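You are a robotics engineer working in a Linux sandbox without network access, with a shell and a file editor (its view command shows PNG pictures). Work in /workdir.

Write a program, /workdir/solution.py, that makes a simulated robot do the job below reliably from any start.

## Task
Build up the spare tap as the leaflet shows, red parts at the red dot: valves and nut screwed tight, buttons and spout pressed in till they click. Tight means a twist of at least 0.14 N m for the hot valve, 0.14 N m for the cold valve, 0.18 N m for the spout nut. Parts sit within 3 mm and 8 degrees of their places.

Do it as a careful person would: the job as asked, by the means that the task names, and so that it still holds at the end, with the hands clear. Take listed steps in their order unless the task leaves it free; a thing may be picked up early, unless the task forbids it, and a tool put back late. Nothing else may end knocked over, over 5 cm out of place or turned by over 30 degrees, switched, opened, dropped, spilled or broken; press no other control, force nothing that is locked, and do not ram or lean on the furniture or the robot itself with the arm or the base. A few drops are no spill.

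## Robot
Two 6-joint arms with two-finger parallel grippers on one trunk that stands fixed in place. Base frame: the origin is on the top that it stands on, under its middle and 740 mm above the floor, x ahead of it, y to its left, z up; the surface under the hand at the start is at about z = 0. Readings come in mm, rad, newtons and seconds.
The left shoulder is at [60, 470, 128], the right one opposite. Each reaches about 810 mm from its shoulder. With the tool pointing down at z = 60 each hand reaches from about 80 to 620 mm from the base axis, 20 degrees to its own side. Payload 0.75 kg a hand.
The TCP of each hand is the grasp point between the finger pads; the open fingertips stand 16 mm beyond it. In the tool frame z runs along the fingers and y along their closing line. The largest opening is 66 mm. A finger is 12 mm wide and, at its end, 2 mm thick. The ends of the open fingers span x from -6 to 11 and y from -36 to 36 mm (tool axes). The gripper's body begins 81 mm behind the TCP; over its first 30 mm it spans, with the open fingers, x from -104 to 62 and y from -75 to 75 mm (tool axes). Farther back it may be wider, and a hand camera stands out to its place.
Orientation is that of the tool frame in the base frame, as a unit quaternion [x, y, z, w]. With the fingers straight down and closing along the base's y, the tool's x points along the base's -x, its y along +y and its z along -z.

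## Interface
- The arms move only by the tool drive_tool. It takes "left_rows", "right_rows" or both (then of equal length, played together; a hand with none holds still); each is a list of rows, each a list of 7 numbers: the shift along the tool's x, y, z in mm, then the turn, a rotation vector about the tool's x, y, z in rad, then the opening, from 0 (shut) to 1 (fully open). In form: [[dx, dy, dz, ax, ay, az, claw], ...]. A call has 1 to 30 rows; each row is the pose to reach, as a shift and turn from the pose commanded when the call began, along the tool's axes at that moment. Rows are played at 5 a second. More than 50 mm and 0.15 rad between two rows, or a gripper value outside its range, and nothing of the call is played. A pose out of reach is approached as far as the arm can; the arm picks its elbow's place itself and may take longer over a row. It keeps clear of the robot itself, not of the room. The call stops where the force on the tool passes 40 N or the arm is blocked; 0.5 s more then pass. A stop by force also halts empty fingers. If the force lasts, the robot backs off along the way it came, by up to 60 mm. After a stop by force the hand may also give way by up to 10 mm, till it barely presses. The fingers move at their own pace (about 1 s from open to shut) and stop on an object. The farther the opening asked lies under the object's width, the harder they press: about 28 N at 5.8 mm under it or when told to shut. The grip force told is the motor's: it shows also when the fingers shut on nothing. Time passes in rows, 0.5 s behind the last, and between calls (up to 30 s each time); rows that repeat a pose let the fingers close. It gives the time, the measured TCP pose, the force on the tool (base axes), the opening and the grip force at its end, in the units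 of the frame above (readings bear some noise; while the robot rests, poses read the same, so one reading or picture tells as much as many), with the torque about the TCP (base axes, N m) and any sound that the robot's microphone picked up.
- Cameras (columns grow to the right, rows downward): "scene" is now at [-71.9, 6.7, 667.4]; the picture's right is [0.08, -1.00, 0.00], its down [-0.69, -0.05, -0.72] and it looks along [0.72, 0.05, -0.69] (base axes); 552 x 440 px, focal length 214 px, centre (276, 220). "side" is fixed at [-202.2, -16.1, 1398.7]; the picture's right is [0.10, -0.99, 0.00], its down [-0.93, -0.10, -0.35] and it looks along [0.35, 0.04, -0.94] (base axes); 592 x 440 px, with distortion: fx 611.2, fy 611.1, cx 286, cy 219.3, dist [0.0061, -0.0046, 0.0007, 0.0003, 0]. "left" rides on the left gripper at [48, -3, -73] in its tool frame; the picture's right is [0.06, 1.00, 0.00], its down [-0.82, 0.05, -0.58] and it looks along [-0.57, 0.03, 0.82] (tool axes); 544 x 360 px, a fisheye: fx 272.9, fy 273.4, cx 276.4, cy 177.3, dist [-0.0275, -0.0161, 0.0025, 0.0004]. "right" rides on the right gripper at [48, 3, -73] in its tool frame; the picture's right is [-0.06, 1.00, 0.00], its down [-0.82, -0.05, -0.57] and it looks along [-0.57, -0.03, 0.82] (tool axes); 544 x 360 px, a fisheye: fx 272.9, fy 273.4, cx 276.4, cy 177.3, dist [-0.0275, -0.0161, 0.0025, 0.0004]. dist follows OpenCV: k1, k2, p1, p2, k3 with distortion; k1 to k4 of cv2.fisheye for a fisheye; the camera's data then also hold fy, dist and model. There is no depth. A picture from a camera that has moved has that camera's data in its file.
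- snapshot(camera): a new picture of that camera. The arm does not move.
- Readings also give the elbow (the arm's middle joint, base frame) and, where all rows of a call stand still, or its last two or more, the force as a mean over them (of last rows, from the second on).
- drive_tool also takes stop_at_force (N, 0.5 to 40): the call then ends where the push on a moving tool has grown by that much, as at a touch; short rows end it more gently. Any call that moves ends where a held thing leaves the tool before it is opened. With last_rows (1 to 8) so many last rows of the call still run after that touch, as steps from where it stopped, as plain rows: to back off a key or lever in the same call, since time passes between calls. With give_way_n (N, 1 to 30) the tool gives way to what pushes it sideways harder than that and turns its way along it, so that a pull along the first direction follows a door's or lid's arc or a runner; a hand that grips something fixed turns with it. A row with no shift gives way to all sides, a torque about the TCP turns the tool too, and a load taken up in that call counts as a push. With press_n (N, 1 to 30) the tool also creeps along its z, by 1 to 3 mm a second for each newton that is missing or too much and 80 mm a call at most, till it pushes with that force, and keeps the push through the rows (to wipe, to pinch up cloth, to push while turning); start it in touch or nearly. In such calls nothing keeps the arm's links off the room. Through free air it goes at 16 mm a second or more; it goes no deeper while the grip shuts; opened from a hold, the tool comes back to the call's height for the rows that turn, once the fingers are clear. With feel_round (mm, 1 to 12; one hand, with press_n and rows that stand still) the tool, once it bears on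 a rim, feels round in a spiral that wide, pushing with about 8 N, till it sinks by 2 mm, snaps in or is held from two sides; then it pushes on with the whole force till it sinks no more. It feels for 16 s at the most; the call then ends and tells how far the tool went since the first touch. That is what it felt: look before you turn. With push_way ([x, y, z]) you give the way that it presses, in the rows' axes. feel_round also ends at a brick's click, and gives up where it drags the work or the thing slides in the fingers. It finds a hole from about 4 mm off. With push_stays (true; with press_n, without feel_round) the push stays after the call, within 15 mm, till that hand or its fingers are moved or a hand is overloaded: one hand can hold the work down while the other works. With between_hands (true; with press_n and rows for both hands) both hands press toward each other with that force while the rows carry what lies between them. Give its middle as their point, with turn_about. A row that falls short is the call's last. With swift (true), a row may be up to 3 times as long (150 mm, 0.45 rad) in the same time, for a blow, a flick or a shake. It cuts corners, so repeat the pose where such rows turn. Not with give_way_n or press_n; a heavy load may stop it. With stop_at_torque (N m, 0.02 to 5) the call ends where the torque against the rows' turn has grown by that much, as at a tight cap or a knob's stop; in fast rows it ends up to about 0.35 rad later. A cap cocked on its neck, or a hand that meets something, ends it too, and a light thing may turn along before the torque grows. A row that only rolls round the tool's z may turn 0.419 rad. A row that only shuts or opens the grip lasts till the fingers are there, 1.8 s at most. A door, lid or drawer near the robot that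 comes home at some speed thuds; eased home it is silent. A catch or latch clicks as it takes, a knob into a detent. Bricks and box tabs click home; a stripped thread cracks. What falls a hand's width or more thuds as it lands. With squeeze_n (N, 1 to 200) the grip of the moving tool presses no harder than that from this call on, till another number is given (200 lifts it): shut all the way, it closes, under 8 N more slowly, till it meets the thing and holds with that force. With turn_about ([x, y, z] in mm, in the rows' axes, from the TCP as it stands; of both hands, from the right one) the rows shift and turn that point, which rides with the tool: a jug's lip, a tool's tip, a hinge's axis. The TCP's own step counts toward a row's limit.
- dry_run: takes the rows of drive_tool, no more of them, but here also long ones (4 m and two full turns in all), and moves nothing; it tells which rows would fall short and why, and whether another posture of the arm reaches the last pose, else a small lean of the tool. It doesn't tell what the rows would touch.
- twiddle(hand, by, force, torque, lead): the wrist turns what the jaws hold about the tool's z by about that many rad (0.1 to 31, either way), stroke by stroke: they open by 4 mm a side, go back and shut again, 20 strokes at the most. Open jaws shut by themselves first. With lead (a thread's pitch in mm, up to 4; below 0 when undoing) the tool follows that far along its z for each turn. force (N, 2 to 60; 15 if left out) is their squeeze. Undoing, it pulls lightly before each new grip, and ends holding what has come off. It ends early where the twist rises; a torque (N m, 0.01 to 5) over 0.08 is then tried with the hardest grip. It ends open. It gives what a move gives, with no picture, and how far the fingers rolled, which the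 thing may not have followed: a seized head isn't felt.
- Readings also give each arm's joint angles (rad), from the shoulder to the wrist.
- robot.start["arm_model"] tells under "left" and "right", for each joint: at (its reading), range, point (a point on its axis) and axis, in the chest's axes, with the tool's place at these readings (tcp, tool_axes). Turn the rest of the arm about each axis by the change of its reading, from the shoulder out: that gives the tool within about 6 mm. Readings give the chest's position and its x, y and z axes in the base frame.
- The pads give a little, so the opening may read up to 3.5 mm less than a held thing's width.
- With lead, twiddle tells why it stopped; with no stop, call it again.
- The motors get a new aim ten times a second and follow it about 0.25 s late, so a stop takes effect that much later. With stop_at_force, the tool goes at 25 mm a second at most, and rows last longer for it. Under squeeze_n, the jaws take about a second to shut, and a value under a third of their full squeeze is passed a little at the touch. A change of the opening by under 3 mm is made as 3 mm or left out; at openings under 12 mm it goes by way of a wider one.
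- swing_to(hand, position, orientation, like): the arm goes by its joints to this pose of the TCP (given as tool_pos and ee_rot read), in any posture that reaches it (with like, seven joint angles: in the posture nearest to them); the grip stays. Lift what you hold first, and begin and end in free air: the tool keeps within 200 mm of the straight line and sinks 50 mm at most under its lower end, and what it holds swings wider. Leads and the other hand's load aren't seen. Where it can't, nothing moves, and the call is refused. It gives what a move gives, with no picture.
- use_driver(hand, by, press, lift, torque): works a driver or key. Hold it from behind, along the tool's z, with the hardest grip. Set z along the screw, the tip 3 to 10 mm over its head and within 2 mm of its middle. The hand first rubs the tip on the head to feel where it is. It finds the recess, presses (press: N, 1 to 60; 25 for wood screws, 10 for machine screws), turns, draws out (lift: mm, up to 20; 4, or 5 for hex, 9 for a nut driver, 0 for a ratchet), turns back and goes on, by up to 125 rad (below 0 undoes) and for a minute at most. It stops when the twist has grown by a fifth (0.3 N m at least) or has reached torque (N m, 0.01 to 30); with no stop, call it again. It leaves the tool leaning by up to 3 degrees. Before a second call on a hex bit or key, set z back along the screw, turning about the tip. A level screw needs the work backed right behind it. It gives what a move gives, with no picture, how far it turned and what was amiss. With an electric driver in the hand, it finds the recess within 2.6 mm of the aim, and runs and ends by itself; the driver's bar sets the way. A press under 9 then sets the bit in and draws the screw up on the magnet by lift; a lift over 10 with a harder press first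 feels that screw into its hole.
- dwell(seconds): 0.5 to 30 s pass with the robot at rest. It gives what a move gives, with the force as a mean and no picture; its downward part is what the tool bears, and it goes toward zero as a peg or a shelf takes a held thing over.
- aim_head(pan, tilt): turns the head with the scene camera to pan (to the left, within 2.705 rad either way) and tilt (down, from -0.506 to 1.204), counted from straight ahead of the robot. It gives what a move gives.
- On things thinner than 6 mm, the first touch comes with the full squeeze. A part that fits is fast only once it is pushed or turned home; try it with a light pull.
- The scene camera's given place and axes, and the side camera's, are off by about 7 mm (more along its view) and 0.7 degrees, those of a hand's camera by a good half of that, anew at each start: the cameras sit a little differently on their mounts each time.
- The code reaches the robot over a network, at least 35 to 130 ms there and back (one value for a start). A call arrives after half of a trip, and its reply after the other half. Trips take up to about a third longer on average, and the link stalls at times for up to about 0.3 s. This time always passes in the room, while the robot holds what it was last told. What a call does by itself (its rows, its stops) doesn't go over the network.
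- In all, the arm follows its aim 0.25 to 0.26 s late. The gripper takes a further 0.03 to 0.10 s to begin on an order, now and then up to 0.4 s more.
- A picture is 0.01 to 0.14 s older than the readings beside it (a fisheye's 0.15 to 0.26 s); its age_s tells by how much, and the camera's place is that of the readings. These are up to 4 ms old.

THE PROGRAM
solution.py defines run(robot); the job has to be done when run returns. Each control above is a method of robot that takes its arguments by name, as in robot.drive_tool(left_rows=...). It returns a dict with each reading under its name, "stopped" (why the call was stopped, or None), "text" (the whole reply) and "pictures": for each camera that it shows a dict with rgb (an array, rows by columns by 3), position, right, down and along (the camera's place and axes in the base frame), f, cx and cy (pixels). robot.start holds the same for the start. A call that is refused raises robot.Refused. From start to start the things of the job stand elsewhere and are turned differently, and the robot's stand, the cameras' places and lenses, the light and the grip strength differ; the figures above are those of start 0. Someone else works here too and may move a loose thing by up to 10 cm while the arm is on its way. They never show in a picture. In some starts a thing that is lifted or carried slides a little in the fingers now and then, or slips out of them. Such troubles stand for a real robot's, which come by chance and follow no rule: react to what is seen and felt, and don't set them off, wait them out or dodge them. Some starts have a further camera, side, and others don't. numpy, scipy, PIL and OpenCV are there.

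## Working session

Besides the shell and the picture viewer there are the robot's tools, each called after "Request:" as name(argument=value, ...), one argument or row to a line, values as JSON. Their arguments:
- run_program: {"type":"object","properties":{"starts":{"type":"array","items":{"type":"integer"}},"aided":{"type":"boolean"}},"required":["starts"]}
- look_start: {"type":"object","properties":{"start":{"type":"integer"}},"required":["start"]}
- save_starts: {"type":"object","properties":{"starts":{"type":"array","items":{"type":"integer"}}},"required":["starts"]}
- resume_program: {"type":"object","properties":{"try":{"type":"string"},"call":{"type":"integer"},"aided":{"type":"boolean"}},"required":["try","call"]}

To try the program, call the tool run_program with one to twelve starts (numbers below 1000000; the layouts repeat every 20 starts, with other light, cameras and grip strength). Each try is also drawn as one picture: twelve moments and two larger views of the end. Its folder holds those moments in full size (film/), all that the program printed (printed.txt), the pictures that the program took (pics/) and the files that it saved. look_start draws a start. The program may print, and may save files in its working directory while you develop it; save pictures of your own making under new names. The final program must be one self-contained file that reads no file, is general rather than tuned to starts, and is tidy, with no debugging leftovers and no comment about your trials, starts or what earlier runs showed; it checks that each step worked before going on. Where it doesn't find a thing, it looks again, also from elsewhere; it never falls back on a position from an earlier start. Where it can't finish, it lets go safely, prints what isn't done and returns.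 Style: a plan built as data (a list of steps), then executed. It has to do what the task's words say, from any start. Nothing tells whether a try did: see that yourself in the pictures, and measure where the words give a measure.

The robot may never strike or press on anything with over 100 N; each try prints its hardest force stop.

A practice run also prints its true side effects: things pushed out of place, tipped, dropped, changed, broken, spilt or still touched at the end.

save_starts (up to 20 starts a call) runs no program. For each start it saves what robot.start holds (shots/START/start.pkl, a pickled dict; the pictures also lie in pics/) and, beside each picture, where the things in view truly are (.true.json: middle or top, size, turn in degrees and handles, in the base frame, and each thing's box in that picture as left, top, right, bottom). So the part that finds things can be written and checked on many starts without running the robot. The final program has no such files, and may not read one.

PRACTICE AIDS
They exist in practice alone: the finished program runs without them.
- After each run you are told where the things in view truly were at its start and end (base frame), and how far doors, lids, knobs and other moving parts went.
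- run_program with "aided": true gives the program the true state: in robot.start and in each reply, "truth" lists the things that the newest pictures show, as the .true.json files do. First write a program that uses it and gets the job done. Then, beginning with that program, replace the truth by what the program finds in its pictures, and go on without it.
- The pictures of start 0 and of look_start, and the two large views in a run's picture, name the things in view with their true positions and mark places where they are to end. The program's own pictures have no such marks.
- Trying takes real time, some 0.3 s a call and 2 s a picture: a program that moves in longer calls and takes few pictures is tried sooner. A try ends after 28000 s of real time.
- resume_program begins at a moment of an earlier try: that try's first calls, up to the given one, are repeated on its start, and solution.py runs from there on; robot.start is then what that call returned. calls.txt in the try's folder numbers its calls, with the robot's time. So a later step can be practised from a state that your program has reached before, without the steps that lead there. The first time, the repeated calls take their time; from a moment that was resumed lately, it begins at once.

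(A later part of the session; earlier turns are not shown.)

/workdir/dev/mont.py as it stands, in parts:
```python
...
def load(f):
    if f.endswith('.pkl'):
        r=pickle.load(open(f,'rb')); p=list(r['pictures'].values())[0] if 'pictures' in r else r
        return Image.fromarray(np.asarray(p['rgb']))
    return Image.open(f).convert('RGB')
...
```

```bash
cd /workdir; cat src/e_bench.py src/f_room.py src/y_plan.py; cat dev/devfoot.py dev/y1.py dev/b.sh dev/t.sh
```

```text
# ---------------------------------------------------------------------------
# The bench: where the things are, kept up to date from the hands' pictures
# ---------------------------------------------------------------------------

# How far a thing may move between two pictures.
STANDING = spread([0.25, 0.25, 0.05], [0.05, 0.05, 0.1])
FIXTURES = {"board": 0 * STANDING, "body": spread([0.15, 0.15, 0], [0, 0, 0.03])}
IN_HAND = spread([0.03, 0.1, 0.4], [0.4, 0.4, 0.3])
PADS = np.array([2.4, 0, 12])
FAIR_MATCH = 0.12
FAINT_MATCH = 0.07


class Thing:
    """A thing's place and doubt are in the board's frame or, while an arm holds it, in that tool's frame."""

    def __init__(self, kind, place, doubt, colour=None):
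        self.kind, self.colour, self.solids = kind, colour, SHAPES[kind]
        self.skin = np.concatenate([apply(solid.frame, solid.skin()) for solid in self.solids])
        self.place, self.doubt = place, doubt
        self.holder = None
        self.match = 0.0

    def where(self):
        return self.place if self.holder is None else self.holder.tool() @ self.place

    def hand_to(self, holder):
        place, self.holder = self.where(), holder
        self.place = place if holder is None else inverse(holder.tool()) @ place
        self.doubt = self.loosened(spread([0.35, 0.3, 0.6], [1, 2, 1]), 0)

    def loosened(self, play, kept=1):
        """Its doubt with some play added: about its foot where it stands, and about the pads where it is held."""
        carry = np.eye(6)
        if self.holder:
            carry[:3, 3:] = np.cross(np.eye(3), self.place[:3, 3] - PADS).T
        return kept * self.doubt + carry @ play @ carry.T


class Sighting:
    """A fit of a hand's camera, and of all things in its view, to one picture."""

    def __init__(self, things, arm, picture, camera_doubt):
        self.arm, self.picture = arm, picture
        self.expected = picture.eye = arm.tool() @ arm.mount
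        self.places = {thing: thing.place for thing in things}
        self.doubts = {thing: thing.loosened(IN_HAND if thing.holder else FIXTURES.get(thing.kind, STANDING))
                       for thing in things}
        self.matches, self.samples, self.match, self.camera_doubt = {}, {}, 0.0, camera_doubt
        firm = [thing for thing in things if not thing.holder and np.trace(thing.doubt[:3, :3]) < 5]
        self.search_camera(firm)
        self.search_things([thing for thing in things if thing not in firm])
        self.refine(things, camera_doubt)

    def frame(self, thing):
        if thing.holder is self.arm:
            return self.picture.eye @ inverse(self.arm.mount)
        return thing.holder.tool() if thing.holder else np.eye(4)

    def where(self, thing):
        return self.frame(thing) @ self.places[thing]

    def scenery(self, but=None):
        fingers = finger_shape(self.arm.width), self.picture.eye @ inverse(self.arm.mount)
        return [fingers] + [(thing.solids, self.where(thing)) for thing in self.places if thing is not but]

    def outlines(self, things):
        found = {thing: visible_edges(self.picture, thing.solids, self.where(thing), self.scenery(thing)) for thing in things}
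        return {thing: rows for thing, rows in found.items() if len(rows) >= 8}

    def search_camera(self, things):
        rows = np.concatenate([np.zeros((0, 3, 3)), *self.outlines(things).values()])
        if len(rows) >= 30:
            eye = self.expected[:3, 3]
            self.picture.eye = inverse(nudge(search(self.picture, rows, eye, self.camera_doubt), eye)) @ self.expected

    def search_things(self, things):
        for thing, rows in self.outlines(things).items():
            axes = turning(self.frame(thing))
            step = search(self.picture, rows, self.where(thing)[:3, 3], axes @ self.doubts[thing] @ axes.T)
            self.places[thing] = stepped(self.places[thing], axes.T @ step)

    def refine(self, things, camera_doubt):
        picture = self.picture
        for widths in ((3, 2, 1.3), (1.3, 0.9)):
            outlines = self.outlines(things)
            if not outlines:
                return
            edges = Edges(picture, np.concatenate(list(outlines.values())), 7)
            owner = np.repeat(np.arange(len(outlines)), [len(rows) for rows in outlines.values()])
            standing = np.array([thing.holder is not self.arm for thing in outlines])[owner]
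            rates = np.zeros((len(owner), 1 + len(outlines), 6))
            rates[:, 0] = -edges.rates(picture.eye[:3, 3]) * standing[:, None]
            for i, thing in enumerate(outlines):
                rates[owner == i, 1 + i] = edges.rates(self.where(thing)[:3, 3], owner == i) @ turning(self.frame(thing))
            rates = rates.reshape(len(owner), -1)
            prior = block_diag(*[np.linalg.inv(doubt) for doubt in [camera_doubt] + [self.doubts[t] for t in outlines]])
            back = [step_to(picture.eye, self.expected)] + [step_to(self.places[t], t.place) for t in outlines]
            step, known = settle(edges, rates, prior, np.concatenate(back), widths)
            picture.eye = stepped(picture.eye, step[:6])
            for thing, own in zip(outlines, step[6:].reshape(-1, 6)):
                self.places[thing] = stepped(self.places[thing], own)
        matches, remaining = edges.match(rates @ step), np.linalg.inv(known)
        self.camera_doubt = remaining[:6, :6]
        self.match = matches[standing].sum() / (standing.sum() + 10)
        for i, thing in enumerate(outlines):
            self.doubts[thing] = remaining[6 * i + 6:6 * i + 12, 6 * i + 6:6 * i + 12]
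            self.matches[thing], self.samples[thing] = matches[owner == i].mean(), (owner == i).sum()


class Bench:
    def __init__(self, robot):
        self.robot = robot
        self.calibration = Calibration(np.eye(4), spread([1, 1, 2], [0.2, 0.2, 0.2]))
        self.arms = {side: Arm(robot, side, self.calibration) for side in ("left", "right")}
        self.board = Thing("board", np.eye(4), spread(0.01, 0.001))
        self.body = Thing("body", pose([10, 0, 0]), spread([0.5, 0.5, 0.01], [0.005, 0.005, 0.3]))
        self.things = [self.board, self.body]

    def snapshot(self, arm):
        picture = Picture(self.robot.snapshot(camera=arm.side)["pictures"][arm.side])
        picture.eye = arm.tool() @ arm.mount
        return picture

    def look(self, arm, picture=None):
        """Takes a picture and learns from it where the hand is, and the things that match it."""
        picture = picture or self.snapshot(arm)
        rates = self.calibration.camera_rates(arm)
        sighting = Sighting(self.things, arm, picture, rates @ self.calibration.doubt @ rates.T)
        if sighting.match > FAIR_MATCH:
            self.calibration.learn(rates, step_to(sighting.expected, picture.eye), sighting.camera_doubt)
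        for thing in self.things:
            thing.match = sighting.matches.get(thing, 0.0) * (thing.holder is arm or sighting.match > FAIR_MATCH)
            if thing.match > FAINT_MATCH:
                thing.place, thing.doubt = sighting.places[thing], sighting.doubts[thing]
        return sighting


# ---------------------------------------------------------------------------
# Room to move in
# ---------------------------------------------------------------------------

TIP = 15.8  # the fingertips' place along the tool's z
PALM = [box(-24, 24, -77, 77, -101, -77), box(-122, 15, -27, 27, -140, -88),
        box(15, 63, -12, 12, -93, -68), box(-42, 42, -42, 42, -225, -133)]
FINGER = Block([(x, y, TIP) for x in (-3, 9.5) for y in (0, 2.5)]
               + [(x, y, z) for x in (-30, 30) for y in (4, 33) for z in (-42, -77)])
ROOMY = 15.0  # mm of gap that leave nothing to wish for
CROSSING = 85.0  # mm over the board at which fingertips and loads cross it


class Room:
    """What a hand and its load have to keep clear of: the things, the board, and the leaflet's place behind it."""

    def __init__(self, things, arm, but=None):
        clouds = [apply(thing.place, thing.skin) for thing in things if not thing.holder and thing is not but]
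        self.points, self.firsts = np.concatenate(clouds), np.cumsum([0] + [len(cloud) for cloud in clouds[:-1]])
        self.tree = cKDTree(self.points)
        self.arm = arm
        self.ends = np.concatenate([[TIP * Z]] + [apply(thing.place, thing.skin) for thing in things if thing.holder is arm])

    def gaps(self, tool, opening):
        points = apply(inverse(tool), self.points)
        beside = np.c_[points[:, 0], abs(points[:, 1]) - opening / 2, points[:, 2]]
        gaps = np.array([block.gaps(points) for block in PALM] + [FINGER.gaps(beside)])
        x, _, z = apply(tool, np.concatenate([block.corners for block in PALM])).T
        load = self.tree.query(apply(tool, self.ends), distance_upper_bound=ROOMY)[0].min()
        return np.r_[z.min(), (160 + 0.3 * z - x).min(), np.minimum.reduceat(gaps, self.firsts, axis=1).ravel(), load]

    def crowding(self, tool, opening):
        """A cost for little room. The fingers and the load are watched, and need less of it."""
        gaps = self.gaps(tool, opening)
        gaps[-1 - len(self.firsts):] += ROOMY - 4
        return (np.maximum(ROOMY - gaps, 0) ** 2).sum()

    def awkwardness(self, tools, opening):
        """A cost for working at these poses: little room, a leaning hand, a stretched arm or a twisted wrist."""
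        postures = [self.arm.posture(tool) for tool in tools]
        if any(joints is None for joints in postures):
            return np.inf
        return (max(self.crowding(tool, opening) for tool in tools) + 100 * angle_between(tools[0][:3, 2], -Z)
                + max(4 * joints[5] ** 2 + 40 * max(1.4 - joints[2], 0) ** 2 for joints in postures))

    def above(self, tool, height):
        """The pose straight above where the lowest point has this height, or as near to that as the arm reaches."""
        rise = max(height - apply(tool, self.ends)[:, 2].min(), 0)
        while rise > 0 and self.arm.posture(raised(tool, rise)) is None:
            rise -= 8
        return raised(tool, max(rise, 0))

    def route(self, goal, opening):
        """Joint angles that lead up, across and down to the goal, as low as there is room."""
        arm, start, routes = self.arm, self.arm.tool(), []
        least = min(self.gaps(start, opening).min(), self.gaps(goal, opening).min(), ROOMY) - 2
        for height in np.arange(CROSSING, 300, 25):
            rising, top = arm.path([self.above(start, height)], pace=25), arm.posture(self.above(goal, height))
            sinking = None if top is None else arm.path([goal], pace=25, joints=top)
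            if rising and sinking:
                path = rising + arm.sweep(rising[-1], top, 35, 0.13) + sinking
                routes.append((min(self.gaps(arm.calibration.tool(arm, joints), opening).min() for joints in path), path))
                if routes[-1][0] > least:
                    break
        gap, path = max(routes, key=lambda route: route[0], default=(-np.inf, None))
        if gap < min(least, 4):
            raise Setback(f"the {arm.side} hand finds no free way")
        return path


# ---------------------------------------------------------------------------
# The plan
# ---------------------------------------------------------------------------

HOT, MIDDLE, COLD = PORT_Y, 0.0, -PORT_Y
Step = namedtuple("Step", "text skill kind port colour", defaults=(None,))
PLAN = [
    Step("jumper into the hot port", Fitter.lay_in, "jumper", HOT),
    Step("jumper into the cold port", Fitter.lay_in, "jumper", COLD),
    Step("washer onto the cold port", Fitter.lay_in, "washer", COLD),
    Step("washer onto the hot port", Fitter.lay_in, "washer", HOT),
    Step("hot valve screwed tight", Fitter.screw_in, "valve", HOT, "red"),
    Step("cold valve screwed tight", Fitter.screw_in, "valve", COLD, "blue"),
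    Step("seal onto the middle port", Fitter.lay_in, "seal", MIDDLE),
    Step("spout nut screwed tight", Fitter.screw_in, "nut", MIDDLE),
    Step("shroud over the cold valve", Fitter.lay_in, "shroud", COLD),
    Step("shroud over the hot valve", Fitter.lay_in, "shroud", HOT),
    Step("cross head onto the hot valve", Fitter.lay_in, "head", HOT),
    Step("cross head onto the cold valve", Fitter.lay_in, "head", COLD),
    Step("blue button pressed in", Fitter.press_button, "button", COLD, "blue"),
    Step("red button pressed in", Fitter.press_button, "button", HOT, "red"),
    Step("spout pressed in", Fitter.fit_spout, "spout", MIDDLE),
]


# ======================= development only =======================
import pickle, os, time, copy, sys, traceback
np.set_printoptions(precision=1, suppress=True, linewidth=200)
VERB = [1]; NL = [0]; RECS = []; LOG = []
def say(*a):
    LOG.append(' '.join(str(x) for x in a))
    if RECS: open('trace.txt', 'a').write(LOG[-1] + '\n')
class Rec:
    """robot proxy that logs all calls"""
    def __init__(s, robot, start=None):
        s._r = robot; s.start = start or robot.start; s.Refused = robot.Refused; s.calls = 0; s.log = []; s.truth = robot.start.get('truth'); s.t = 0; s.shot = None; s.known = {}; RECS.append(s)
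    def __getattr__(s, name):
        f = getattr(s._r, name)
        def call(**kw):
            t0 = time.time(); r = f(**kw); s.calls += 1; r['wall'] = time.time() - t0
            s.log.append((name, kw, {k: v for k, v in r.items() if k not in ('pictures', 'text')}))
            if 'truth' in r: s.truth = r['truth']
            if 't' in r: s.t = r['t']
            if name == 'snapshot': s.shot = r['pictures'][kw['camera']]
            extra = [l for l in r.get('text', '').split('\n') if name != 'snapshot' and l and not l.startswith(('t:', 'left', 'right', 'chest', 'head pan', 'stops so far'))]
            if extra or r.get('stopped'): say(f'   [{s.calls} {name}] ' + ' | '.join(extra))
            return r
        return call
ARMF = ('joints', 'width', 'mount', 'aim', 'opening', 'droop', 'adrift', 'sounds', 'force', 'torque')
def state_of(b):
    return dict(things=[(t.kind, t.colour, t.place.copy(), t.doubt.copy(), t.holder and t.holder.side, t.match) for t in b.things],
                arms={k: {f: copy.deepcopy(getattr(a, f)) for f in ARMF} for k, a in b.arms.items()},
                cal=(b.calibration.base.copy(), b.calibration.state.copy(), b.calibration.doubt.copy()))
def set_state(b, st):
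    b.things = []
    for kind, colour, place, doubt, holder, seen in st['things']:
        t = Thing(kind, place.copy(), doubt.copy(), colour); t.holder = holder and b.arms[holder]; t.match = seen; b.things.append(t)
    b.board, b.body = b.things[:2]
    for k, a in b.arms.items():
        for f in ARMF: setattr(a, f, copy.deepcopy(st['arms'][k][f]))
    b.calibration.base, b.calibration.state, b.calibration.doubt = (x.copy() for x in st['cal'])
_look = Bench.look
FOCUS = [None]
NAMES = {'jumper': 'jumper', 'washer': 'washer', 'valve': 't valve|d valve', 'seal': 'seal', 'nut': 'nut', 'shroud': 'shroud', 'head': 'head', 'button': 'button', 'spout': 'neck'}
HALF = {'jumper': 17.6, 'washer': 1.1, 'valve': 34.6, 'seal': 1.8, 'nut': 9.2, 'shroud': 17.2, 'head': 9.1, 'button': 5.7}
def true_of(b, part, truth=None, origin=None):
    """nearest true thing of that kind: centre in the board's frame, yaw, tilt"""
    truth = truth or b.robot.truth
    if not truth: return None
    origin = ORIGIN[0] if origin is None else origin
    c = [(np.array(t['centre']) - origin, t['yaw'], t['tilt']) for t in truth if any(n in t['name'] for n in NAMES[part.kind].split('|'))]
    return min(c, key=lambda x: np.linalg.norm(x[0] - part.where()[:3, 3]), default=None)
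ORIGIN = [np.zeros(3)]
def look(self, arm, picture=None, **kw):
    picture = picture or self.snapshot(arm)
    before = state_of(self); e0 = arm.tool(); t0 = time.process_time()
    s = _look(self, arm, picture, **kw)
    d = step_to(e0, arm.tool()); p = FOCUS[0]
    shot = dict(self.robot.shot); ok, shot['rgb'] = cv2.imencode('.png', picture.rgb)
    pickle.dump(dict(shot=shot, side=arm.side, before=before, after=state_of(self), eye=picture.eye, match=s.match, truth=self.robot.truth, call=self.robot.calls, origin=ORIGIN[0],
                     focus=self.things.index(p) if p in self.things else None, matches={self.things.index(t): (m, s.samples[t]) for t, m in s.matches.items()}), open(f'L{NL[0]:03d}.pkl', 'wb'))
    line = f'  L{NL[0]} {arm.side[0]} c{self.robot.calls} m{s.match:.2f} corr{d[:3]} F{arm.force} cpu{time.process_time()-t0:.1f}'
    if p is not None:
        W = p.where(); t = true_of(self, p)
        line += f' | {p.kind} m{s.matches.get(p, 0):.2f}/{s.samples.get(p, 0)} at{W[:3,3]} tilt{np.degrees(W[:2,2])} yaw{np.degrees(heading(W[:3,0])):.0f}'
        if p.holder: line += f' hand{p.place[:3,3]}'
        if t: line += f' true{t[0] - Z * HALF.get(p.kind, 0)} {t[1]} {t[2]}'
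    say(line); NL[0] += 1
    return s
Bench.look = look
def traced(cls, name, show=lambda *a, **k: ''):
    f = getattr(cls, name)
    def g(self, *a, **k):
        r = f(self, *a, **k); say(f'    {name}', show(self, r, *a, **k)); return r
    setattr(cls, name, g)
def yaw_of(T): return np.degrees(heading(-T[:3, 0]))
traced(Arm, 'jaws', lambda s, r, *a, **k: f'{a[0]} -> {s.width} grip {s.robot.log[-1][2][s.side + "_gripper_force"]}')
traced(Arm, 'trim', lambda s, r, g, p, *a, **k: f'{r} c{s.robot.calls} miss{s.miss(g, p)[:3]}')
traced(Arm, 'peck', lambda s, r, st, p, **k: f'c{s.robot.calls} step{st[:3]} -> {apply(s.tool(), p)} F{s.force}')
traced(Arm, 'roll', lambda s, r, a, *x, **k: f'{a:.3f} q{s.joints[5]:.3f} twist {s.twist():.2f} w{s.width} F{s.force}')
traced(Arm, 'bear', lambda s, r, f, p: f'{f[2]:.0f} F{s.force} T{10*s.torque} at{apply(s.tool(), p)} w{s.width}')
traced(Fitter, 'travel', lambda s, r, g: f'{s.arm.side[0]} c{s.arm.robot.calls} to{g[:3,3]} yaw{yaw_of(g):.0f} miss{s.arm.miss(g, Z)[:3]} elbow{s.arm.joints[2]:.2f}')
def cheat_survey(b, truth=None):
    body = [t for t in truth or b.robot.truth if t['name'] == 'mixer body'][0]
    ORIGIN[0] = np.array([body['centre'][0] - 37, body['centre'][1], 24.])
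    b.calibration.base = pose(-ORIGIN[0])
    D = spread([0.5, 0.5, 0.05], [0.05, 0.05, 1])
    for s, col in ((1, 'red'), (-1, 'blue')):
        for k, x, y, z in [('jumper', -90, 160, 0), ('washer', -90, 100, 10), ('shroud', 55, 165, 0), ('head', 25, 260, 0), ('valve', -15, 175, 1), ('button', -60, 245, 0)]:
            b.things.append(Thing(k, pose([x, s * y, z], rot(Z * np.radians(-20 * s)) if k == 'head' else None), D, col if k in ('valve', 'button') else None))
    b.things += [Thing('seal', pose([-90, 35, 10]), D), Thing('nut', pose([-90, -35, 0]), D),
                 Thing('spout', pose([112.4, -245.8, 1], rot([-0.05, 0, 0]) @ rot(-Z * np.pi / 2)), spread([1, 1, 0.3], [1, 1, 4]))]
def down(p, yaw=0): return pose(p, rot(Z * np.radians(yaw)) @ DOWN)
def lean(p, yaw, tilt): return pose(p, rot(Z * np.radians(yaw)) @ rot(-Y * np.radians(tilt)) @ DOWN)
def checkpoint(f, name):
    b = f.bench; st = state_of(b); st.update(calls=b.robot.calls, start={k: v for k, v in b.robot.start.items()}, NL=NL[0], origin=ORIGIN[0], arm=f.arm and f.arm.side,
        parts={k: b.things.index(t) for k, t in f.parts.items()}, done=f.done)
    st['start']['pictures'] = {k: v for k, v in st['start']['pictures'].items() if k in b.arms}
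    pickle.dump(st, open(f'ck_{name}.pkl', 'wb')); say('checkpoint', name, 'after call', b.robot.calls)
def restore(robot, path):
    st = pickle.load(open(path, 'rb'))
    f = Fitter(Rec(robot, st['start'])); b = f.bench; set_state(b, st); b.robot.calls = st['calls']; NL[0] = st['NL']; ORIGIN[0] = st['origin']
    f.arm = st['arm'] and b.arms[st['arm']]; f.parts = {k: b.things[i] for k, i in st['parts'].items()}; f.done = st['done']
    return f
def run(robot):
    t0 = time.time()
    try: experiment(robot)
    except Exception: print(traceback.format_exc()[-700:].replace('^', '').replace('~', ''))
    finally:
        print('wall', round(time.time() - t0), 'cpu', round(time.process_time()))
        if RECS: pickle.dump(RECS[-1].log, open('log.pkl', 'wb'))
ATTEMPTS = 1
def cheat_find(f, part):
    b = f.bench; b.robot.snapshot(camera='scene')
    c = [t for t in b.robot.truth if any(n in t['name'] for n in NAMES[part.kind].split('|'))]
    say('TRUTH', [(t['name'], np.array(t['centre']) - ORIGIN[0], t['yaw'], t['tilt']) for t in c])
    others = [t.place[:2, 3] for t in b.things if t.kind == part.kind and t is not part]
    c = [t for t in c if all(np.linalg.norm((np.array(t['centre']) - ORIGIN[0])[:2] - o) > 8 for o in others)]
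    if not c or c[0]['tilt'] > 10 or part.kind == 'spout': return False
    t = c[0]; part.place = pose(np.r_[(np.array(t['centre']) - ORIGIN[0])[:2], t['foot_top_z'][0] - 24], rot(Z * np.radians(t['yaw'] + 90))); part.doubt = spread([1, 1, 0.5], [0.3, 0.3, 2])
    return True
def steps(f, first=0, last=99):
    b = f.bench
    for n, step in list(enumerate(PLAN))[first:last]:
        checkpoint(f, n); say('STEP', n, step.text)
        if (step.kind, step.port) not in f.parts:
            free = [t for t in b.things if t.kind == step.kind and t.colour == step.colour and t not in f.parts.values()]
            f.parts[step.kind, step.port] = min(free, key=lambda t: np.linalg.norm(t.place[:3, 3] - f.spot(step.port)[:3, 3]))
        part = FOCUS[0] = f.parts[step.kind, step.port]
        for attempt in range(ATTEMPTS):
            try: step.skill(f, part, step.port); break
            except Setback as e:
                say('SETBACK', e); print('step', n, 'call', b.robot.calls, 'setback', e); checkpoint(f, f'{n}_{attempt}')
                f.back_off(part)
                if not part.holder and not cheat_find(f, part): print(LOG[-1]); return
        else: return
    checkpoint(f, last); f.park(); print('done', b.robot.calls, NL[0])
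def experiment(robot):
    if RESUME:
        f = restore(robot, glob.glob(f'/workdir/runs/{RESUME[0]:03d}_*')[0] + f'/ck_{RESUME[1]}.pkl'); return steps(f, int(str(RESUME[1]).split('_')[0]), *RESUME[2:])
    f = Fitter(Rec(robot)); b = f.bench; cheat_survey(b)
    for a in b.arms.values(): b.look(a)
    for side, s in (('right', -1), ('left', 1)):
        f.use(b.arms[side]); f.travel(down([-110, 140 * s, 170], -30 * s)); b.look(f.arm)
    steps(f)
#!/bin/bash
# usage: dev/b.sh dev/yN.py ["(run, checkpoint[, last])"]
cd /workdir
cat src/[a-y]_*.py dev/devfoot.py $1 > solution.py
echo "import glob; RESUME = ${2:-None}" >> solution.py
python3 -m py_compile solution.py
#!/bin/bash
# print the trace of the newest (or given) run, compactly
d=$(ls -d /workdir/runs/${1:-}* | tail -1); echo $d
sed 's/  */ /g; s/\[ /[/g; s/ \]/]/g; s/\. / /g; s/\.\]/]/g' $d/trace.txt | cut -c1-${W:-220}
```

```bash
cd /workdir; cat src/h_skills.py
```

```text
# ---------------------------------------------------------------------------
# Handling the parts
# ---------------------------------------------------------------------------

# How a part is held: the fingertips' height over its foot, the width that the jaws read, their
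# squeeze, and the place of its axis along the tool's x.
Hold = namedtuple("Hold", "tip width squeeze offset", defaults=(200, 2.4))
HOLDS = {
    "jumper": Hold(26, 6.5), "washer": Hold(-0.5, 28), "valve": Hold(29, 19.5, offset=1.2), "seal": Hold(-0.3, 24.5, 5),
    "nut": Hold(5, 35, 14, 1.2), "shroud": Hold(18, 37), "head": Hold(4, 23.3, offset=3.2), "button": Hold(2.5, 16.6),
    "spout": Hold(100, 15.5)}

# How a part goes in, as heights of its foot over the body's: what it has to clear, the stages
# on its way down, and where it ends.
Fit = namedtuple("Fit", "top stages seat")
FITS = {
    "jumper": Fit(58, (51.5, 43, 36), 36), "washer": Fit(71, (59.6,), 56), "valve": Fit(71, (66.5, 55), 48.3),
    "seal": Fit(64, (65,), 62.5), "nut": Fit(66, (58.5,), 53), "shroud": Fit(117.5, (79, 69, 58), 58),
    "head": Fit(117.5, (112.5, 103, 92), 92), "button": Fit(117.5, (112.5,), 111),
    "spout": Fit(71.5, (66.5, 57, 47, 39.5), 34.8)}
RINGS = ("washer", "seal")

# A thread's pitch, the hold for the last twist, that twist in N m, and the most that it grows by in a rad.
Thread = namedtuple("Thread", "pitch hold twist stiffness")
THREADS = {"valve": Thread(1.75, Hold(15.5, 24, offset=1.2), 0.23, 2),
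           "nut": Thread(1.5, Hold(5, 35, offset=1.2), 0.3, 7)}

# A grip: the tool's pose in the part's frame, and from where in that frame the hand comes.
Grip = namedtuple("Grip", "tool approach hold")
SLID = spread([0.1, 0.1, 2.5], [1, 6, 1])
YAWS = np.radians(np.arange(0, 360, 15))


def grip_from_above(kind, yaw, hold=None, lean=0.0):
    hold = hold or HOLDS[kind]
    top = max(apply(solid.frame, solid.skin())[:, 2].max() for solid in SHAPES[kind])
    tool = pose((hold.tip + 6) * Z, rot(yaw * Z) @ rot(lean * Y) @ DOWN) @ pose([-hold.offset, 0, 6 - TIP])
    return Grip(tool, Z * max(top - hold.tip + 14, 30), hold)


def carrying_grips(kind):
    if kind == "spout":
        tool = pose(HOLDS[kind].tip * Z, rot(np.pi * Z) @ rot(-np.radians(20) * Y) @ DOWN) @ pose([-2, 0, -5])
        return [Grip(tool, 45 * X, HOLDS[kind])]
    leans = (0, 0.3) if kind in ("jumper", "shroud", "button") else (0,)
    return [grip_from_above(kind, yaw, lean=lean) for lean in leans for yaw in (YAWS[3::6] if kind == "head" else YAWS)]


def side_grip(arm, bend, lean):
    """A grip on the spout from the arm's side, with the fingers closing in its plane, at an angle along its bend.
    On the stem the camera is under the fingers, on the bend it is over them."""
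    outward, downward = np.array([np.cos(bend), 0, np.sin(bend)]), np.array([np.sin(bend), 0, -np.cos(bend)])
    middle = SPOUT_BEND * (outward - X) + Z * (SPOUT_STEM if bend else HOLDS["spout"].tip + 5)
    pointing = np.cos(lean) * downward - np.sin(lean) * arm.leftward * Y
    closing = outward * arm.leftward * (-1 if bend else 1)
    tool = pose(middle, np.c_[np.cross(closing, pointing), closing, pointing]) @ pose([-2, 0, -5])
    return Grip(tool, 45 * arm.leftward * Y, HOLDS["spout"])


class Fitter:
    def __init__(self, robot):
        self.bench = Bench(robot)
        self.arm = None
        self.parts = {}
        self.done = set()
        self.chance = np.random.default_rng(1)

    # -- getting about

    def room(self, arm=None, but=None):
        return Room(self.bench.things, arm or self.arm, but)

    def travel(self, goal):
        if self.arm.adrift:
            self.arm.anchor()
        held = any(thing.holder is self.arm for thing in self.bench.things)
        self.arm.follow(self.room().route(goal, self.arm.width if held else self.arm.opening))

    def park(self):
        side = self.arm.leftward
        self.travel(self.bench.calibration.stand() @ pose([200, 340 * side, 230], rot(-0.7 * side * Z) @ DOWN))

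    def use(self, arm):
        if self.arm not in (None, arm):
            self.park()
        self.arm = arm

    def watch(self, part, least=FAIR_MATCH):
        """Looks, and makes sure that the part is where it is thought to be."""
        self.bench.look(self.arm)
        if part.match < least:
            raise Lost(part)

    def spot(self, port, height=0.0, yaw=0.0):
        return self.bench.body.place @ pose([0, port, height], rot(yaw * Z))

    # -- taking and letting go

    def best_spot(self, arm, part, port, in_hand):
        """The part's yaw at which the hand has most room to put it in, and the cost of that."""
        fit, room = FITS[part.kind], self.room(arm, but=part)
        yaws = {"head": YAWS[::6], "spout": YAWS[15:22]}.get(part.kind, YAWS)
        costs = [room.awkwardness([self.spot(port, height, yaw) @ inverse(in_hand) for height in (fit.top + 10, fit.stages[-1])],
                                  HOLDS[part.kind].width + 9) + 20 * abs(wrap(yaw)) * (part.kind == "spout") for yaw in yaws]
        return yaws[np.argmin(costs)], min(costs)

    def best_grip(self, arm, part, grips):
        room = self.room(arm, but=part)
        costs = [room.awkwardness([part.place @ pose(share * grip.approach) @ grip.tool for share in (0, 0.5, 1, 1.5)],
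                                  grip.hold.width + 20) for grip in grips]
        return grips[np.argmin(costs)], min(costs)

    def close_on(self, part, grip, within=1.0):
        """Brings the open fingers from near by to their grip, and shuts them."""
        arm, hold = self.arm, grip.hold
        pads = np.array([hold.offset, 0, TIP - 4])
        if np.linalg.norm(arm.miss(part.place @ grip.tool, pads)[:3]) > 5:
            arm.move(part.place @ pose(8 * unit(grip.approach)) @ grip.tool, part.place @ grip.tool, pace=8)
            self.watch(part, FAINT_MATCH)
        arm.trim(part.place @ grip.tool, pads, within, leeway=1.0)
        arm.jaws(0, squeeze_n=hold.squeeze)
        if abs(arm.width - hold.width) > 3:
            raise Setback(f"the fingers closed to {arm.width:.0f} mm, not on the {part.kind}")

    def take(self, part, grip):
        self.arm.opening = grip.hold.width + 20
        self.travel(part.place @ pose(grip.approach) @ grip.tool)
        part.doubt = part.loosened(spread([1, 1, 0.2], [0.2, 0.2, 2]))
        self.watch(part)
        self.close_on(part, grip)

    def lift(self, part):
        part.hand_to(self.arm)
        part.place[:3, 3] -= Y * apply(part.place, HOLDS[part.kind].tip * Z)[1]
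        self.arm.move(raised(self.arm.tool(), 50 if part.kind == "spout" else 30), pace=10)
        self.watch(part)

    def fetch(self, part, port):
        """Picks the part up with the arm that has the easier work."""
        choices = []
        for arm in self.bench.arms.values():
            grip, cost = self.best_grip(arm, part, carrying_grips(part.kind))
            if cost < np.inf:
                choices.append((cost + self.best_spot(arm, part, port, inverse(grip.tool))[1], arm, grip))
        cost, arm, grip = min(choices, key=lambda choice: choice[0], default=(np.inf, None, None))
        if cost == np.inf:
            raise Setback(f"no hand reaches the {part.kind}")
        self.use(arm)
        self.take(part, grip)
        self.lift(part)

    def let_go(self, part, away):
        """Opens the fingers a little and draws them away by this step."""
        if part.holder:
            part.hand_to(None)
        self.arm.release(self.arm.width + 9)
        self.arm.move(pose(away) @ self.arm.tool(), pace=12)

    def back_off(self, part):
        """After a setback: keeps what is still held, lets go of anything else, and raises the hand."""
        arm = self.arm
        if part.holder and abs(arm.width - HOLDS[part.kind].width) > 3:
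            part.hand_to(None)
        arm.release(0 if part.holder else arm.width + 9)
        arm.move(self.room().above(arm.tool(), max(CROSSING, arm.tool()[2, 3] + 10)), pace=12)

    # -- putting in

    def misfit(self, part, port, height):
        """How far the part's foot is beside and above a height in a port, in mm, and its tilt in degrees."""
        place = inverse(self.spot(port, height)) @ part.where()
        return np.hypot(*place[:2, 3]), place[2, 3], np.degrees(angle_between(place[:3, 2], Z))

    def peck_down(self, part, port, yaw, height, last):
        """Sets the held part down, lifts it and sets it down a little elsewhere, till its foot gets to this height."""
        def arrived():
            beside, above, _ = self.misfit(part, port, height)
            if part.kind in RINGS:
                return beside < 0.7 and (above < 1.8 or above < 4 and self.arm.force[2] > 6)
            return above < 1.8

        for attempt in range(12):
            foot = part.place[:3, 3]
            step = self.arm.miss(self.spot(port, height - 1, yaw) @ inverse(part.place), foot)
            step[3:] *= height == FITS[part.kind].stages[0]
            if attempt:
                step *= [0.6, 0.6, 0, 0.3, 0.3, 0.3]
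                above, push = self.misfit(part, port, height)[1], self.arm.force[2]
                step[2] = max(push - 9, 0) / 4 - (above > 1.3) * np.clip((6 - push) / 2, 0, above)
                step[:2] += self.chance.normal(size=2) * 0.12 * attempt * (part.kind not in RINGS)
            self.arm.peck(step, foot)
            if arrived() and not last and self.arm.force[2] < 6:
                return
            if arrived() or attempt % 3 == 2 or self.arm.force[2] > 6 and part.kind not in RINGS:
                self.bench.look(self.arm)
                if arrived():
                    return
        raise Setback(f"the {part.kind} doesn't go in")

    def put_in(self, part, port):
        """Fetches the part and brings it down into its port. It is still held at the end."""
        if not part.holder:
            self.fetch(part, port)
        fit = FITS[part.kind]
        yaw, _ = self.best_spot(self.arm, part, port, part.place)
        self.travel(self.spot(port, fit.top + 14, yaw) @ inverse(part.place))
        part.doubt = part.loosened(SLID)
        self.watch(part)
        over = min(fit.stages[0] + 11, fit.top + 7)
        self.arm.move(*[self.spot(port, height, yaw) @ inverse(part.place) for height in (fit.top + 7, over)], pace=10)
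        self.bench.look(self.arm)
        for height in fit.stages:
            self.peck_down(part, port, yaw, height, last=height == fit.stages[-1])

    def check(self, part, port, height):
        """Looks whether the part sits in its port."""
        ring = part.kind in RINGS
        part.place = self.spot(port, height, heading((inverse(self.spot(port)) @ part.place)[:3, 0]))
        part.doubt = spread([1, 1, 0.1 if ring else 1.5], [0.5, 0.5, 1] if ring else [1.5, 1.5, 12])
        self.watch(part, FAINT_MATCH)
        beside, above, tilt = self.misfit(part, port, height)
        if beside > (1.3 if ring else 2.2) or above > 2.2 or tilt > 5:
            raise Setback(f"the {part.kind} sits {beside:.1f} mm beside and {above:.1f} mm above its place")

    def lay_in(self, part, port):
        self.put_in(part, port)
        self.let_go(part, grip_from_above(part.kind, 0).approach)
        fit = FITS[part.kind]
        self.check(part, port, fit.seat if part.kind in RINGS else fit.stages[-1])

    # -- screwing

    def free_rolls(self, part, opening):
        """How far the open hand can roll back and on from where it is, in rad."""
        room, tool, reach = self.room(but=part), self.arm.tool(), []
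        least = min(room.gaps(tool, opening).min(), 6) - 3
        for way in (-1, 1):
            angles = np.arange(0, 2.85 - way * self.arm.rolled(), 0.1)
            tight = [room.gaps(tool @ pose(axes=rot(way * angle * Z)), opening).min() < least for angle in angles]
            reach.append(way * 0.1 * max(np.argmax(tight + [True]) - 1, 0))
        return reach

    def regrip(self, part, port, hold, most):
        """Lets go of a screwed part, rolls back and takes it again. Tells the twist that the wrist's friction shows."""
        arm = self.arm
        arm.release(max(hold.width, arm.width) + 12)
        arm.roll(max(self.free_rolls(part, arm.width)[0], -most))
        friction = abs(arm.twist())
        part.place = self.spot(port, (inverse(self.spot(port)) @ part.place)[2, 3], heading(part.place[:3, 0]))
        part.doubt = spread([0.3, 0.3, 1.0], [0.3, 0.3, 20])
        self.watch(part, FAINT_MATCH)
        yaw = heading((inverse(part.place) @ arm.tool())[:3, 1]) - np.pi / 2
        self.close_on(part, grip_from_above(part.kind, yaw, hold), 0.8)
        return friction

    def tighten(self, part, port):
        """Twists on in small steps. Tells whether the part came tight."""
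        thread, arm = THREADS[part.kind], self.arm
        goal = thread.twist + self.regrip(part, port, thread.hold, most=1.5)
        end = arm.rolled() + min(self.free_rolls(part, arm.width)[1], 1.5)
        for _ in range(40):
            if arm.twist() >= goal or arm.rolled() > end:
                break
            arm.roll((goal + 0.06 - max(arm.twist(), 0)) / thread.stiffness)
        return arm.twist() >= goal

    def screw_in(self, part, port):
        thread, fit = THREADS[part.kind], FITS[part.kind]
        beside, above, _ = self.misfit(part, port, fit.stages[-1])
        if part.holder or beside > 2.5 or above > 2.5:
            self.put_in(part, port)
            part.hand_to(None)
        else:
            self.take(part, self.best_grip(self.arm, part, carrying_grips(part.kind))[0])
        arm, friction = self.arm, 0.05
        for _ in range(16):
            start, angle = arm.rolled(), self.free_rolls(part, arm.width)[1]
            stopped = arm.roll(angle, angle * thread.pitch / (2 * np.pi), rate=0.25, stop_at_torque=0.12)
            turned = arm.rolled() - start
            part.place = part.place @ pose(-Z * turned * thread.pitch / (2 * np.pi), rot(-turned * Z))
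            if (stopped or arm.twist() > friction + 0.11) and self.tighten(part, port):
                break
            friction = self.regrip(part, port, HOLDS[part.kind], most=6)
        else:
            raise Setback(f"the {part.kind} doesn't come tight")
        self.let_go(part, grip_from_above(part.kind, 0, thread.hold).approach)
        self.check(part, port, fit.seat)

    # -- pressing

    def press(self, point):
        """Presses down harder and harder with a point of the tool's frame. Tells whether something clicked."""
        arm = self.arm
        heard, start = len(arm.sounds), apply(arm.tool(), point)
        for force in np.arange(4, 36, 1.5):
            arm.bear(force * Z, point)
            if len(arm.sounds) > heard or np.linalg.norm(apply(arm.tool(), point) - start) > 9:
                break
        for share in (0.5, 0.1, 0):
            arm.bear(share * force * Z, point)
        return len(arm.sounds) > heard

    def press_button(self, part, port):
        fit = FITS[part.kind]
        beside, above, _ = self.misfit(part, port, fit.stages[-1])
        if part.holder or beside > 2.5 or above > 2.5:
            self.lay_in(part, port)
        arm, tips = self.arm, np.array([3.2, 0, TIP])
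        top = part.place @ pose(part.skin[:, 2].max() * Z)
        goal = pose(top[:3, 3], rot(Z * heading(-arm.tool()[:3, 0])) @ DOWN) @ pose(-tips)
        arm.jaws(0, squeeze_n=200)
        arm.move(raised(goal, 8), pace=8)
        for height in (6, 3, -2):
            arm.peck(arm.miss(raised(goal, height), tips), tips)
        clicked = self.press(tips)
        arm.move(raised(arm.tool(), 25), pace=12)
        arm.jaws(40)
        if not clicked:
            raise Setback("the button doesn't click")
        self.check(part, port, fit.seat)

    # -- the spout

    def yaw_of(self, part):
        return heading((inverse(self.bench.body.place) @ part.place)[:3, 0])

    def view_spout(self, part, port):
        """Looks at the spout from the front. While it is loose, it leans toward its outlet."""
        self.arm.opening = FULL_OPENING
        self.travel(self.spot(port) @ pose([-160, 0, 190], rot(-0.44 * Y) @ DOWN))
        part.place = self.spot(port, FITS["spout"].seat + 1, self.yaw_of(part)) @ nudge(np.r_[0, 0, 0, -0.04 * Y], 20 * Z)
        part.doubt = turning(part.place) @ spread([0.5, 0.3, 1.5], [0.7, 1.5, 8]) @ turning(part.place).T
        self.watch(part)

    def swivel(self, part, port):
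        """Turns the loose spout to the front."""
        grip = side_grip(self.arm, 0, np.radians(40))
        self.take(part, grip)
        turns = [self.spot(port, 0, -angle) @ inverse(self.spot(port)) for angle in np.linspace(0, self.yaw_of(part), 12)[1:]]
        self.arm.move(*[turn @ self.arm.tool() for turn in turns])
        part.place = turns[-1] @ part.place
        self.let_go(part, part.place[:3, :3] @ grip.approach)

    def fit_spout(self, part, port):
        fit = FITS[part.kind]
        beside, above, _ = self.misfit(part, port, fit.stages[-1])
        if part.holder or beside > 3.5 or above > 3.5:
            self.put_in(part, port)
            self.let_go(part, part.where()[:3, :3] @ carrying_grips("spout")[0].approach)
        for _ in range(5):
            self.view_spout(part, port)
            if abs(self.yaw_of(part)) < np.radians(2):
                break
            self.swivel(part, port)
        else:
            raise Setback("the spout doesn't turn to the front")
        grip = side_grip(self.arm, np.radians(40), np.radians(75))
        self.take(part, grip)
        upright = self.spot(port, (inverse(self.spot(port)) @ part.place)[2, 3])
        self.arm.move(upright @ inverse(part.place) @ self.arm.tool(), pace=3)
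        part.place = upright
        clicked = self.press(apply(inverse(grip.tool), grip.tool[2, 3] * Z))
        self.let_go(part, part.place[:3, :3] @ grip.approach)
        if not clicked:
            raise Setback("the spout doesn't click")
        self.view_spout(part, port)


class Lost(Setback):
    def __init__(self, part):
        super().__init__(f"the {part.kind} isn't where it was")
        self.part = part
```

```bash
cd /workdir; cat dev/lib.py dev/vl.py dev/s0.py; ls runs | tail -8; ls runs/045_start0 | head -30; cat shots/0/pics/*scene*.true.json | python3 -c "
import json,sys
d=json.load(sys.stdin)
for t in d['things']: print({k:v for k,v in t.items() if k!='box'})"
```

```text
import glob,pickle,sys,os,time
_src=''.join(open(f).read() for f in sorted(glob.glob('/workdir/src/[a-y]_*.py')))+open('/workdir/dev/devfoot.py').read()
open('/tmp/_all.py','w').write(_src)
exec(compile(_src,'/tmp/_all.py','exec'))
Bench.look=_look
class Fake:
    Refused=Exception
    def __init__(s,n=0): s.start=pickle.load(open(f'/workdir/shots/{n}/start.pkl','rb'))
_B=[]
def loadlook(f,when='after'):
    r=pickle.load(open(f,'rb')); shot=dict(r['shot']); shot['rgb']=cv2.imdecode(shot['rgb'],1); c=Picture(shot)
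    if not _B: _B.append(Bench(Fake()))
    b=copy.copy(_B[0]); b.calibration=copy.copy(b.calibration); b.arms={k:copy.copy(a) for k,a in b.arms.items()}
    for a in b.arms.values(): a.calibration=b.calibration
    set_state(b,r[when]); a=b.arms[r['side']]; c.eye=r['eye'] if when=='after' else a.tool()@a.mount; c.name=f.split('/')[-1][:-4]+' '+r['side']; c.rec=r
    return b,a,c
def loadsnap(f):
    r=pickle.load(open(f,'rb')); h=list(r['pictures'])[0]; c=Picture(r['pictures'][h]); c.truth=r.get('truth'); c.state=r.get('state'); c.hand=h; c.name=f.split('/')[-1][:-4]
    c.told=c.eye.copy()
    return c
def toolpose(st,h): return pose(st[h+'_tool_pos'],Rotation.from_quat(st[h+'_ee_rot']).as_matrix())
def draw(c,rowsets,S=2,crop=None,flip=True,label=None,gamma=0.8):
    rgb=(255*(c.rgb/255.)**gamma).astype(np.uint8)
    im=cv2.resize(rgb,None,fx=S,fy=S,interpolation=cv2.INTER_CUBIC)
    cols=[(0,255,0),(255,0,255),(0,255,255),(255,255,0)]
    for k,rows in enumerate(rowsets):
        P=rows[:,0] if rows.ndim==3 else rows
        for u in (c.pixels(P)+0.5)*S-0.5:
            if abs(u).max()<5000: cv2.circle(im,tuple(np.round(u*8).astype(int)),7 if S>2 else 4,cols[k%4],-1,cv2.LINE_AA,3)
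    if crop: im=im[int(crop[1]*S):int(crop[3]*S),int(crop[0]*S):int(crop[2]*S)]
    im=np.ascontiguousarray(im[::-1,::-1] if flip else im)
    cv2.putText(im,label or getattr(c,'name',''),(3,14),0,0.45,(255,255,0),1,cv2.LINE_AA)
    return im
def overlay(b,a,c,**kw):
    s=Sighting.__new__(Sighting); s.arm,s.picture,s.places=a,c,{t:t.place for t in b.things}; o=s.outlines(b.things); e=[np.zeros((0,3,3))]
    return draw(c,[np.concatenate(e+[r for t,r in o.items() if not t.holder]),np.concatenate(e+[r for t,r in o.items() if t.holder])],**kw)
def sheet(ims,cols,out='/workdir/v/a.png'):
    h=max(i.shape[0] for i in ims); w=max(i.shape[1] for i in ims)
    W=np.zeros((h*((len(ims)+cols-1)//cols),w*cols,3),np.uint8)
    for k,i in enumerate(ims): W[k//cols*h:k//cols*h+i.shape[0],k%cols*w:k%cols*w+i.shape[1]]=i
    cv2.imwrite(out,W[...,::-1])
"""view looks: vl.py run idx... [-c cols] [-s scale] [--crop x0 y0 x1 y1] [-n no overlay]"""
import argparse
from lib import *
p=argparse.ArgumentParser(); p.add_argument('run'); p.add_argument('idx',nargs='*'); p.add_argument('-c',type=int,default=3); p.add_argument('-s',type=float,default=1.0)
p.add_argument('--crop',nargs=4,type=int); p.add_argument('-n',action='store_true'); p.add_argument('-b',action='store_true'); p.add_argument('-z',action='store_true'); A=p.parse_args()
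d=glob.glob(f'/workdir/runs/{int(A.run):03d}_*')[0]; idx=[]
for s in A.idx: idx+=list(range(int(s.split('-')[0]),int(s.split('-')[-1])+1))
if A.z: A.crop=A.crop or (180,20,370,210); A.s=A.s if A.s!=1 else 2
ims=[]
for i in idx:
    b,a,c=loadlook(f'{d}/L{i:03d}.pkl','before' if A.b else 'after')
    ims.append(draw(c,[],S=A.s,crop=A.crop) if A.n else overlay(b,a,c,S=A.s,crop=A.crop))
sheet(ims,A.c)
from lib import *
import json
for n in range(20):
    r=Fake(n); tr=json.load(open(f'/workdir/shots/{n}/pics/000_scene.true.json'))['things']; body=[t for t in tr if t['name']=='mixer body'][0]; o=np.array([body['centre'][0]-37,body['centre'][1],24.])
    t0=time.time(); c=Picture(r.start['pictures']['scene'])
    P,m,k=locate(c,SHAPES['board'][:1],pose([320,0,24]),spread([60,70,5],[0.5,0.5,8]))
    P2,m2,k=locate(c,SHAPES['board'][:1],P,spread([8,8,5],[0.5,0.5,2]))
    _,m3,_=locate(c,SHAPES['board'][:1],pose([0,150,0])@P,spread([8,8,5],[0.5,0.5,2]))
    b=Bench(r); b.calibration.__init__(inverse(P2),spread([8,8,6],[0.6,0.6,1])); out=[]
    for side,a in b.arms.items():
        s=b.look(a,Picture(r.start['pictures'][side])); out.append(f'{s.match:.2f} body {b.body.match:.2f}')
    print(n,P[:3,3]-o,f'{m:.2f}',P2[:3,3]-o,np.degrees(rotvec(P2)),f'{m2:.2f} off {m3:.2f}',k,out,inverse(b.calibration.stand())[:3,3]-o,b.body.place[:3,3],f'{time.time()-t0:.1f}s')
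041_start0
042_start0
043_start0
044_start0
045_start0
046_start0
047_start0
048_start0
L087.pkl
L088.pkl
L089.pkl
L090.pkl
L091.pkl
L092.pkl
L093.pkl
L094.pkl
L095.pkl
L096.pkl
L097.pkl
L098.pkl
L099.pkl
L100.pkl
L101.pkl
L102.pkl
L103.pkl
L104.pkl
L105.pkl
L106.pkl
L107.pkl
L108.pkl
L109.pkl
L110.pkl
L111.pkl
L112.pkl
L113.pkl
L114.pkl
L115.pkl
L116.pkl
{'name': 'valve jumper', 'centre': [223.0, 140.0, 42.0], 'size': [18.0, 18.0, 35.0], 'yaw': -90.0, 'tilt': 0, 'foot_top_z': [24.0, 59.0]}
{'name': 'fibre washer', 'centre': [223.0, 80.0, 35.0], 'size': [29.0, 29.0, 2.0], 'yaw': -90.0, 'tilt': 0, 'foot_top_z': [34.0, 37.0]}
{'name': 'valve shroud', 'centre': [368.0, 145.0, 41.0], 'size': [38.0, 38.0, 34.0], 'yaw': -90.0, 'tilt': 0, 'foot_top_z': [24.0, 58.0]}
{'name': 'cross head', 'centre': [338.0, 240.0, 33.0], 'size': [59.0, 59.0, 18.0], 'yaw': -110.0, 'tilt': 0, 'foot_top_z': [24.0, 42.0]}
{'name': 'valve jumper', 'centre': [223.0, -180.0, 42.0], 'size': [18.0, 18.0, 35.0], 'yaw': -90.0, 'tilt': 0, 'foot_top_z': [24.0, 59.0]}
{'name': 'fibre washer', 'centre': [223.0, -120.0, 35.0], 'size': [29.0, 29.0, 2.0], 'yaw': -90.0, 'tilt': 0, 'foot_top_z': [34.0, 37.0]}
{'name': 'valve shroud', 'centre': [368.0, -185.0, 41.0], 'size': [38.0, 38.0, 34.0], 'yaw': -90.0, 'tilt': 0, 'foot_top_z': [24.0, 58.0]}
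{'name': 'cross head', 'centre': [338.0, -280.0, 33.0], 'size': [59.0, 59.0, 18.0], 'yaw': -70.0, 'tilt': 0, 'foot_top_z': [24.0, 42.0]}
{'name': 'spout seal', 'centre': [223.0, 15.0, 36.0], 'size': [25.0, 25.0, 4.0], 'yaw': -90.0, 'tilt': 0, 'foot_top_z': [34.0, 38.0]}
{'name': 'hot valve', 'centre': [298.0, 155.0, 60.0], 'size': [29.0, 29.0, 70.0], 'yaw': -90.0, 'tilt': 0, 'foot_top_z': [25.0, 95.0]}
{'name': 'index button', 'centre': [253.0, 225.0, 30.0], 'size': [18.0, 18.0, 12.0], 'yaw': -90.0, 'tilt': 0, 'foot_top_z': [24.0, 36.0]}
{'name': 'cold valve', 'centre': [298.0, -195.0, 60.0], 'size': [29.0, 29.0, 70.0], 'yaw': -90.0, 'tilt': 0, 'foot_top_z': [25.0, 95.0]}
{'name': 'index button', 'centre': [253.0, -265.0, 30.0], 'size': [18.0, 18.0, 12.0], 'yaw': -90.0, 'tilt': 0, 'foot_top_z': [24.0, 36.0]}
{'name': 'spout nut', 'centre': [223.0, -55.0, 33.0], 'size': [36.0, 36.0, 18.0], 'yaw': -90.0, 'tilt': 0, 'foot_top_z': [24.0, 42.0]}
{'name': 'swan neck spout', 'centre': [425.0, -205.0, 117.0], 'size': [21.0, 132.0, 190.0], 'yaw': 180.0, 'tilt': 3, 'foot_top_z': [18.0, 215.0]}
{'name': 'mixer body', 'centre': [350.0, -20.0, 56.0], 'size': [197.0, 91.0, 64.0], 'yaw': -90.0, 'tilt': 0, 'foot_top_z': [24.0, 88.0]}
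```

View /workdir/start0/pics/000_scene.png

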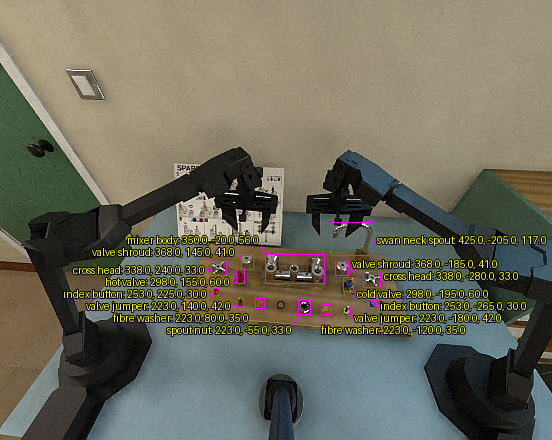

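```bash
cd /workdir/dev; export OMP_NUM_THREADS=1 OPENBLAS_NUM_THREADS=1; python3 vl.py 41 0-3 -c 2 -s 1.3
```

```text
(no output)
```

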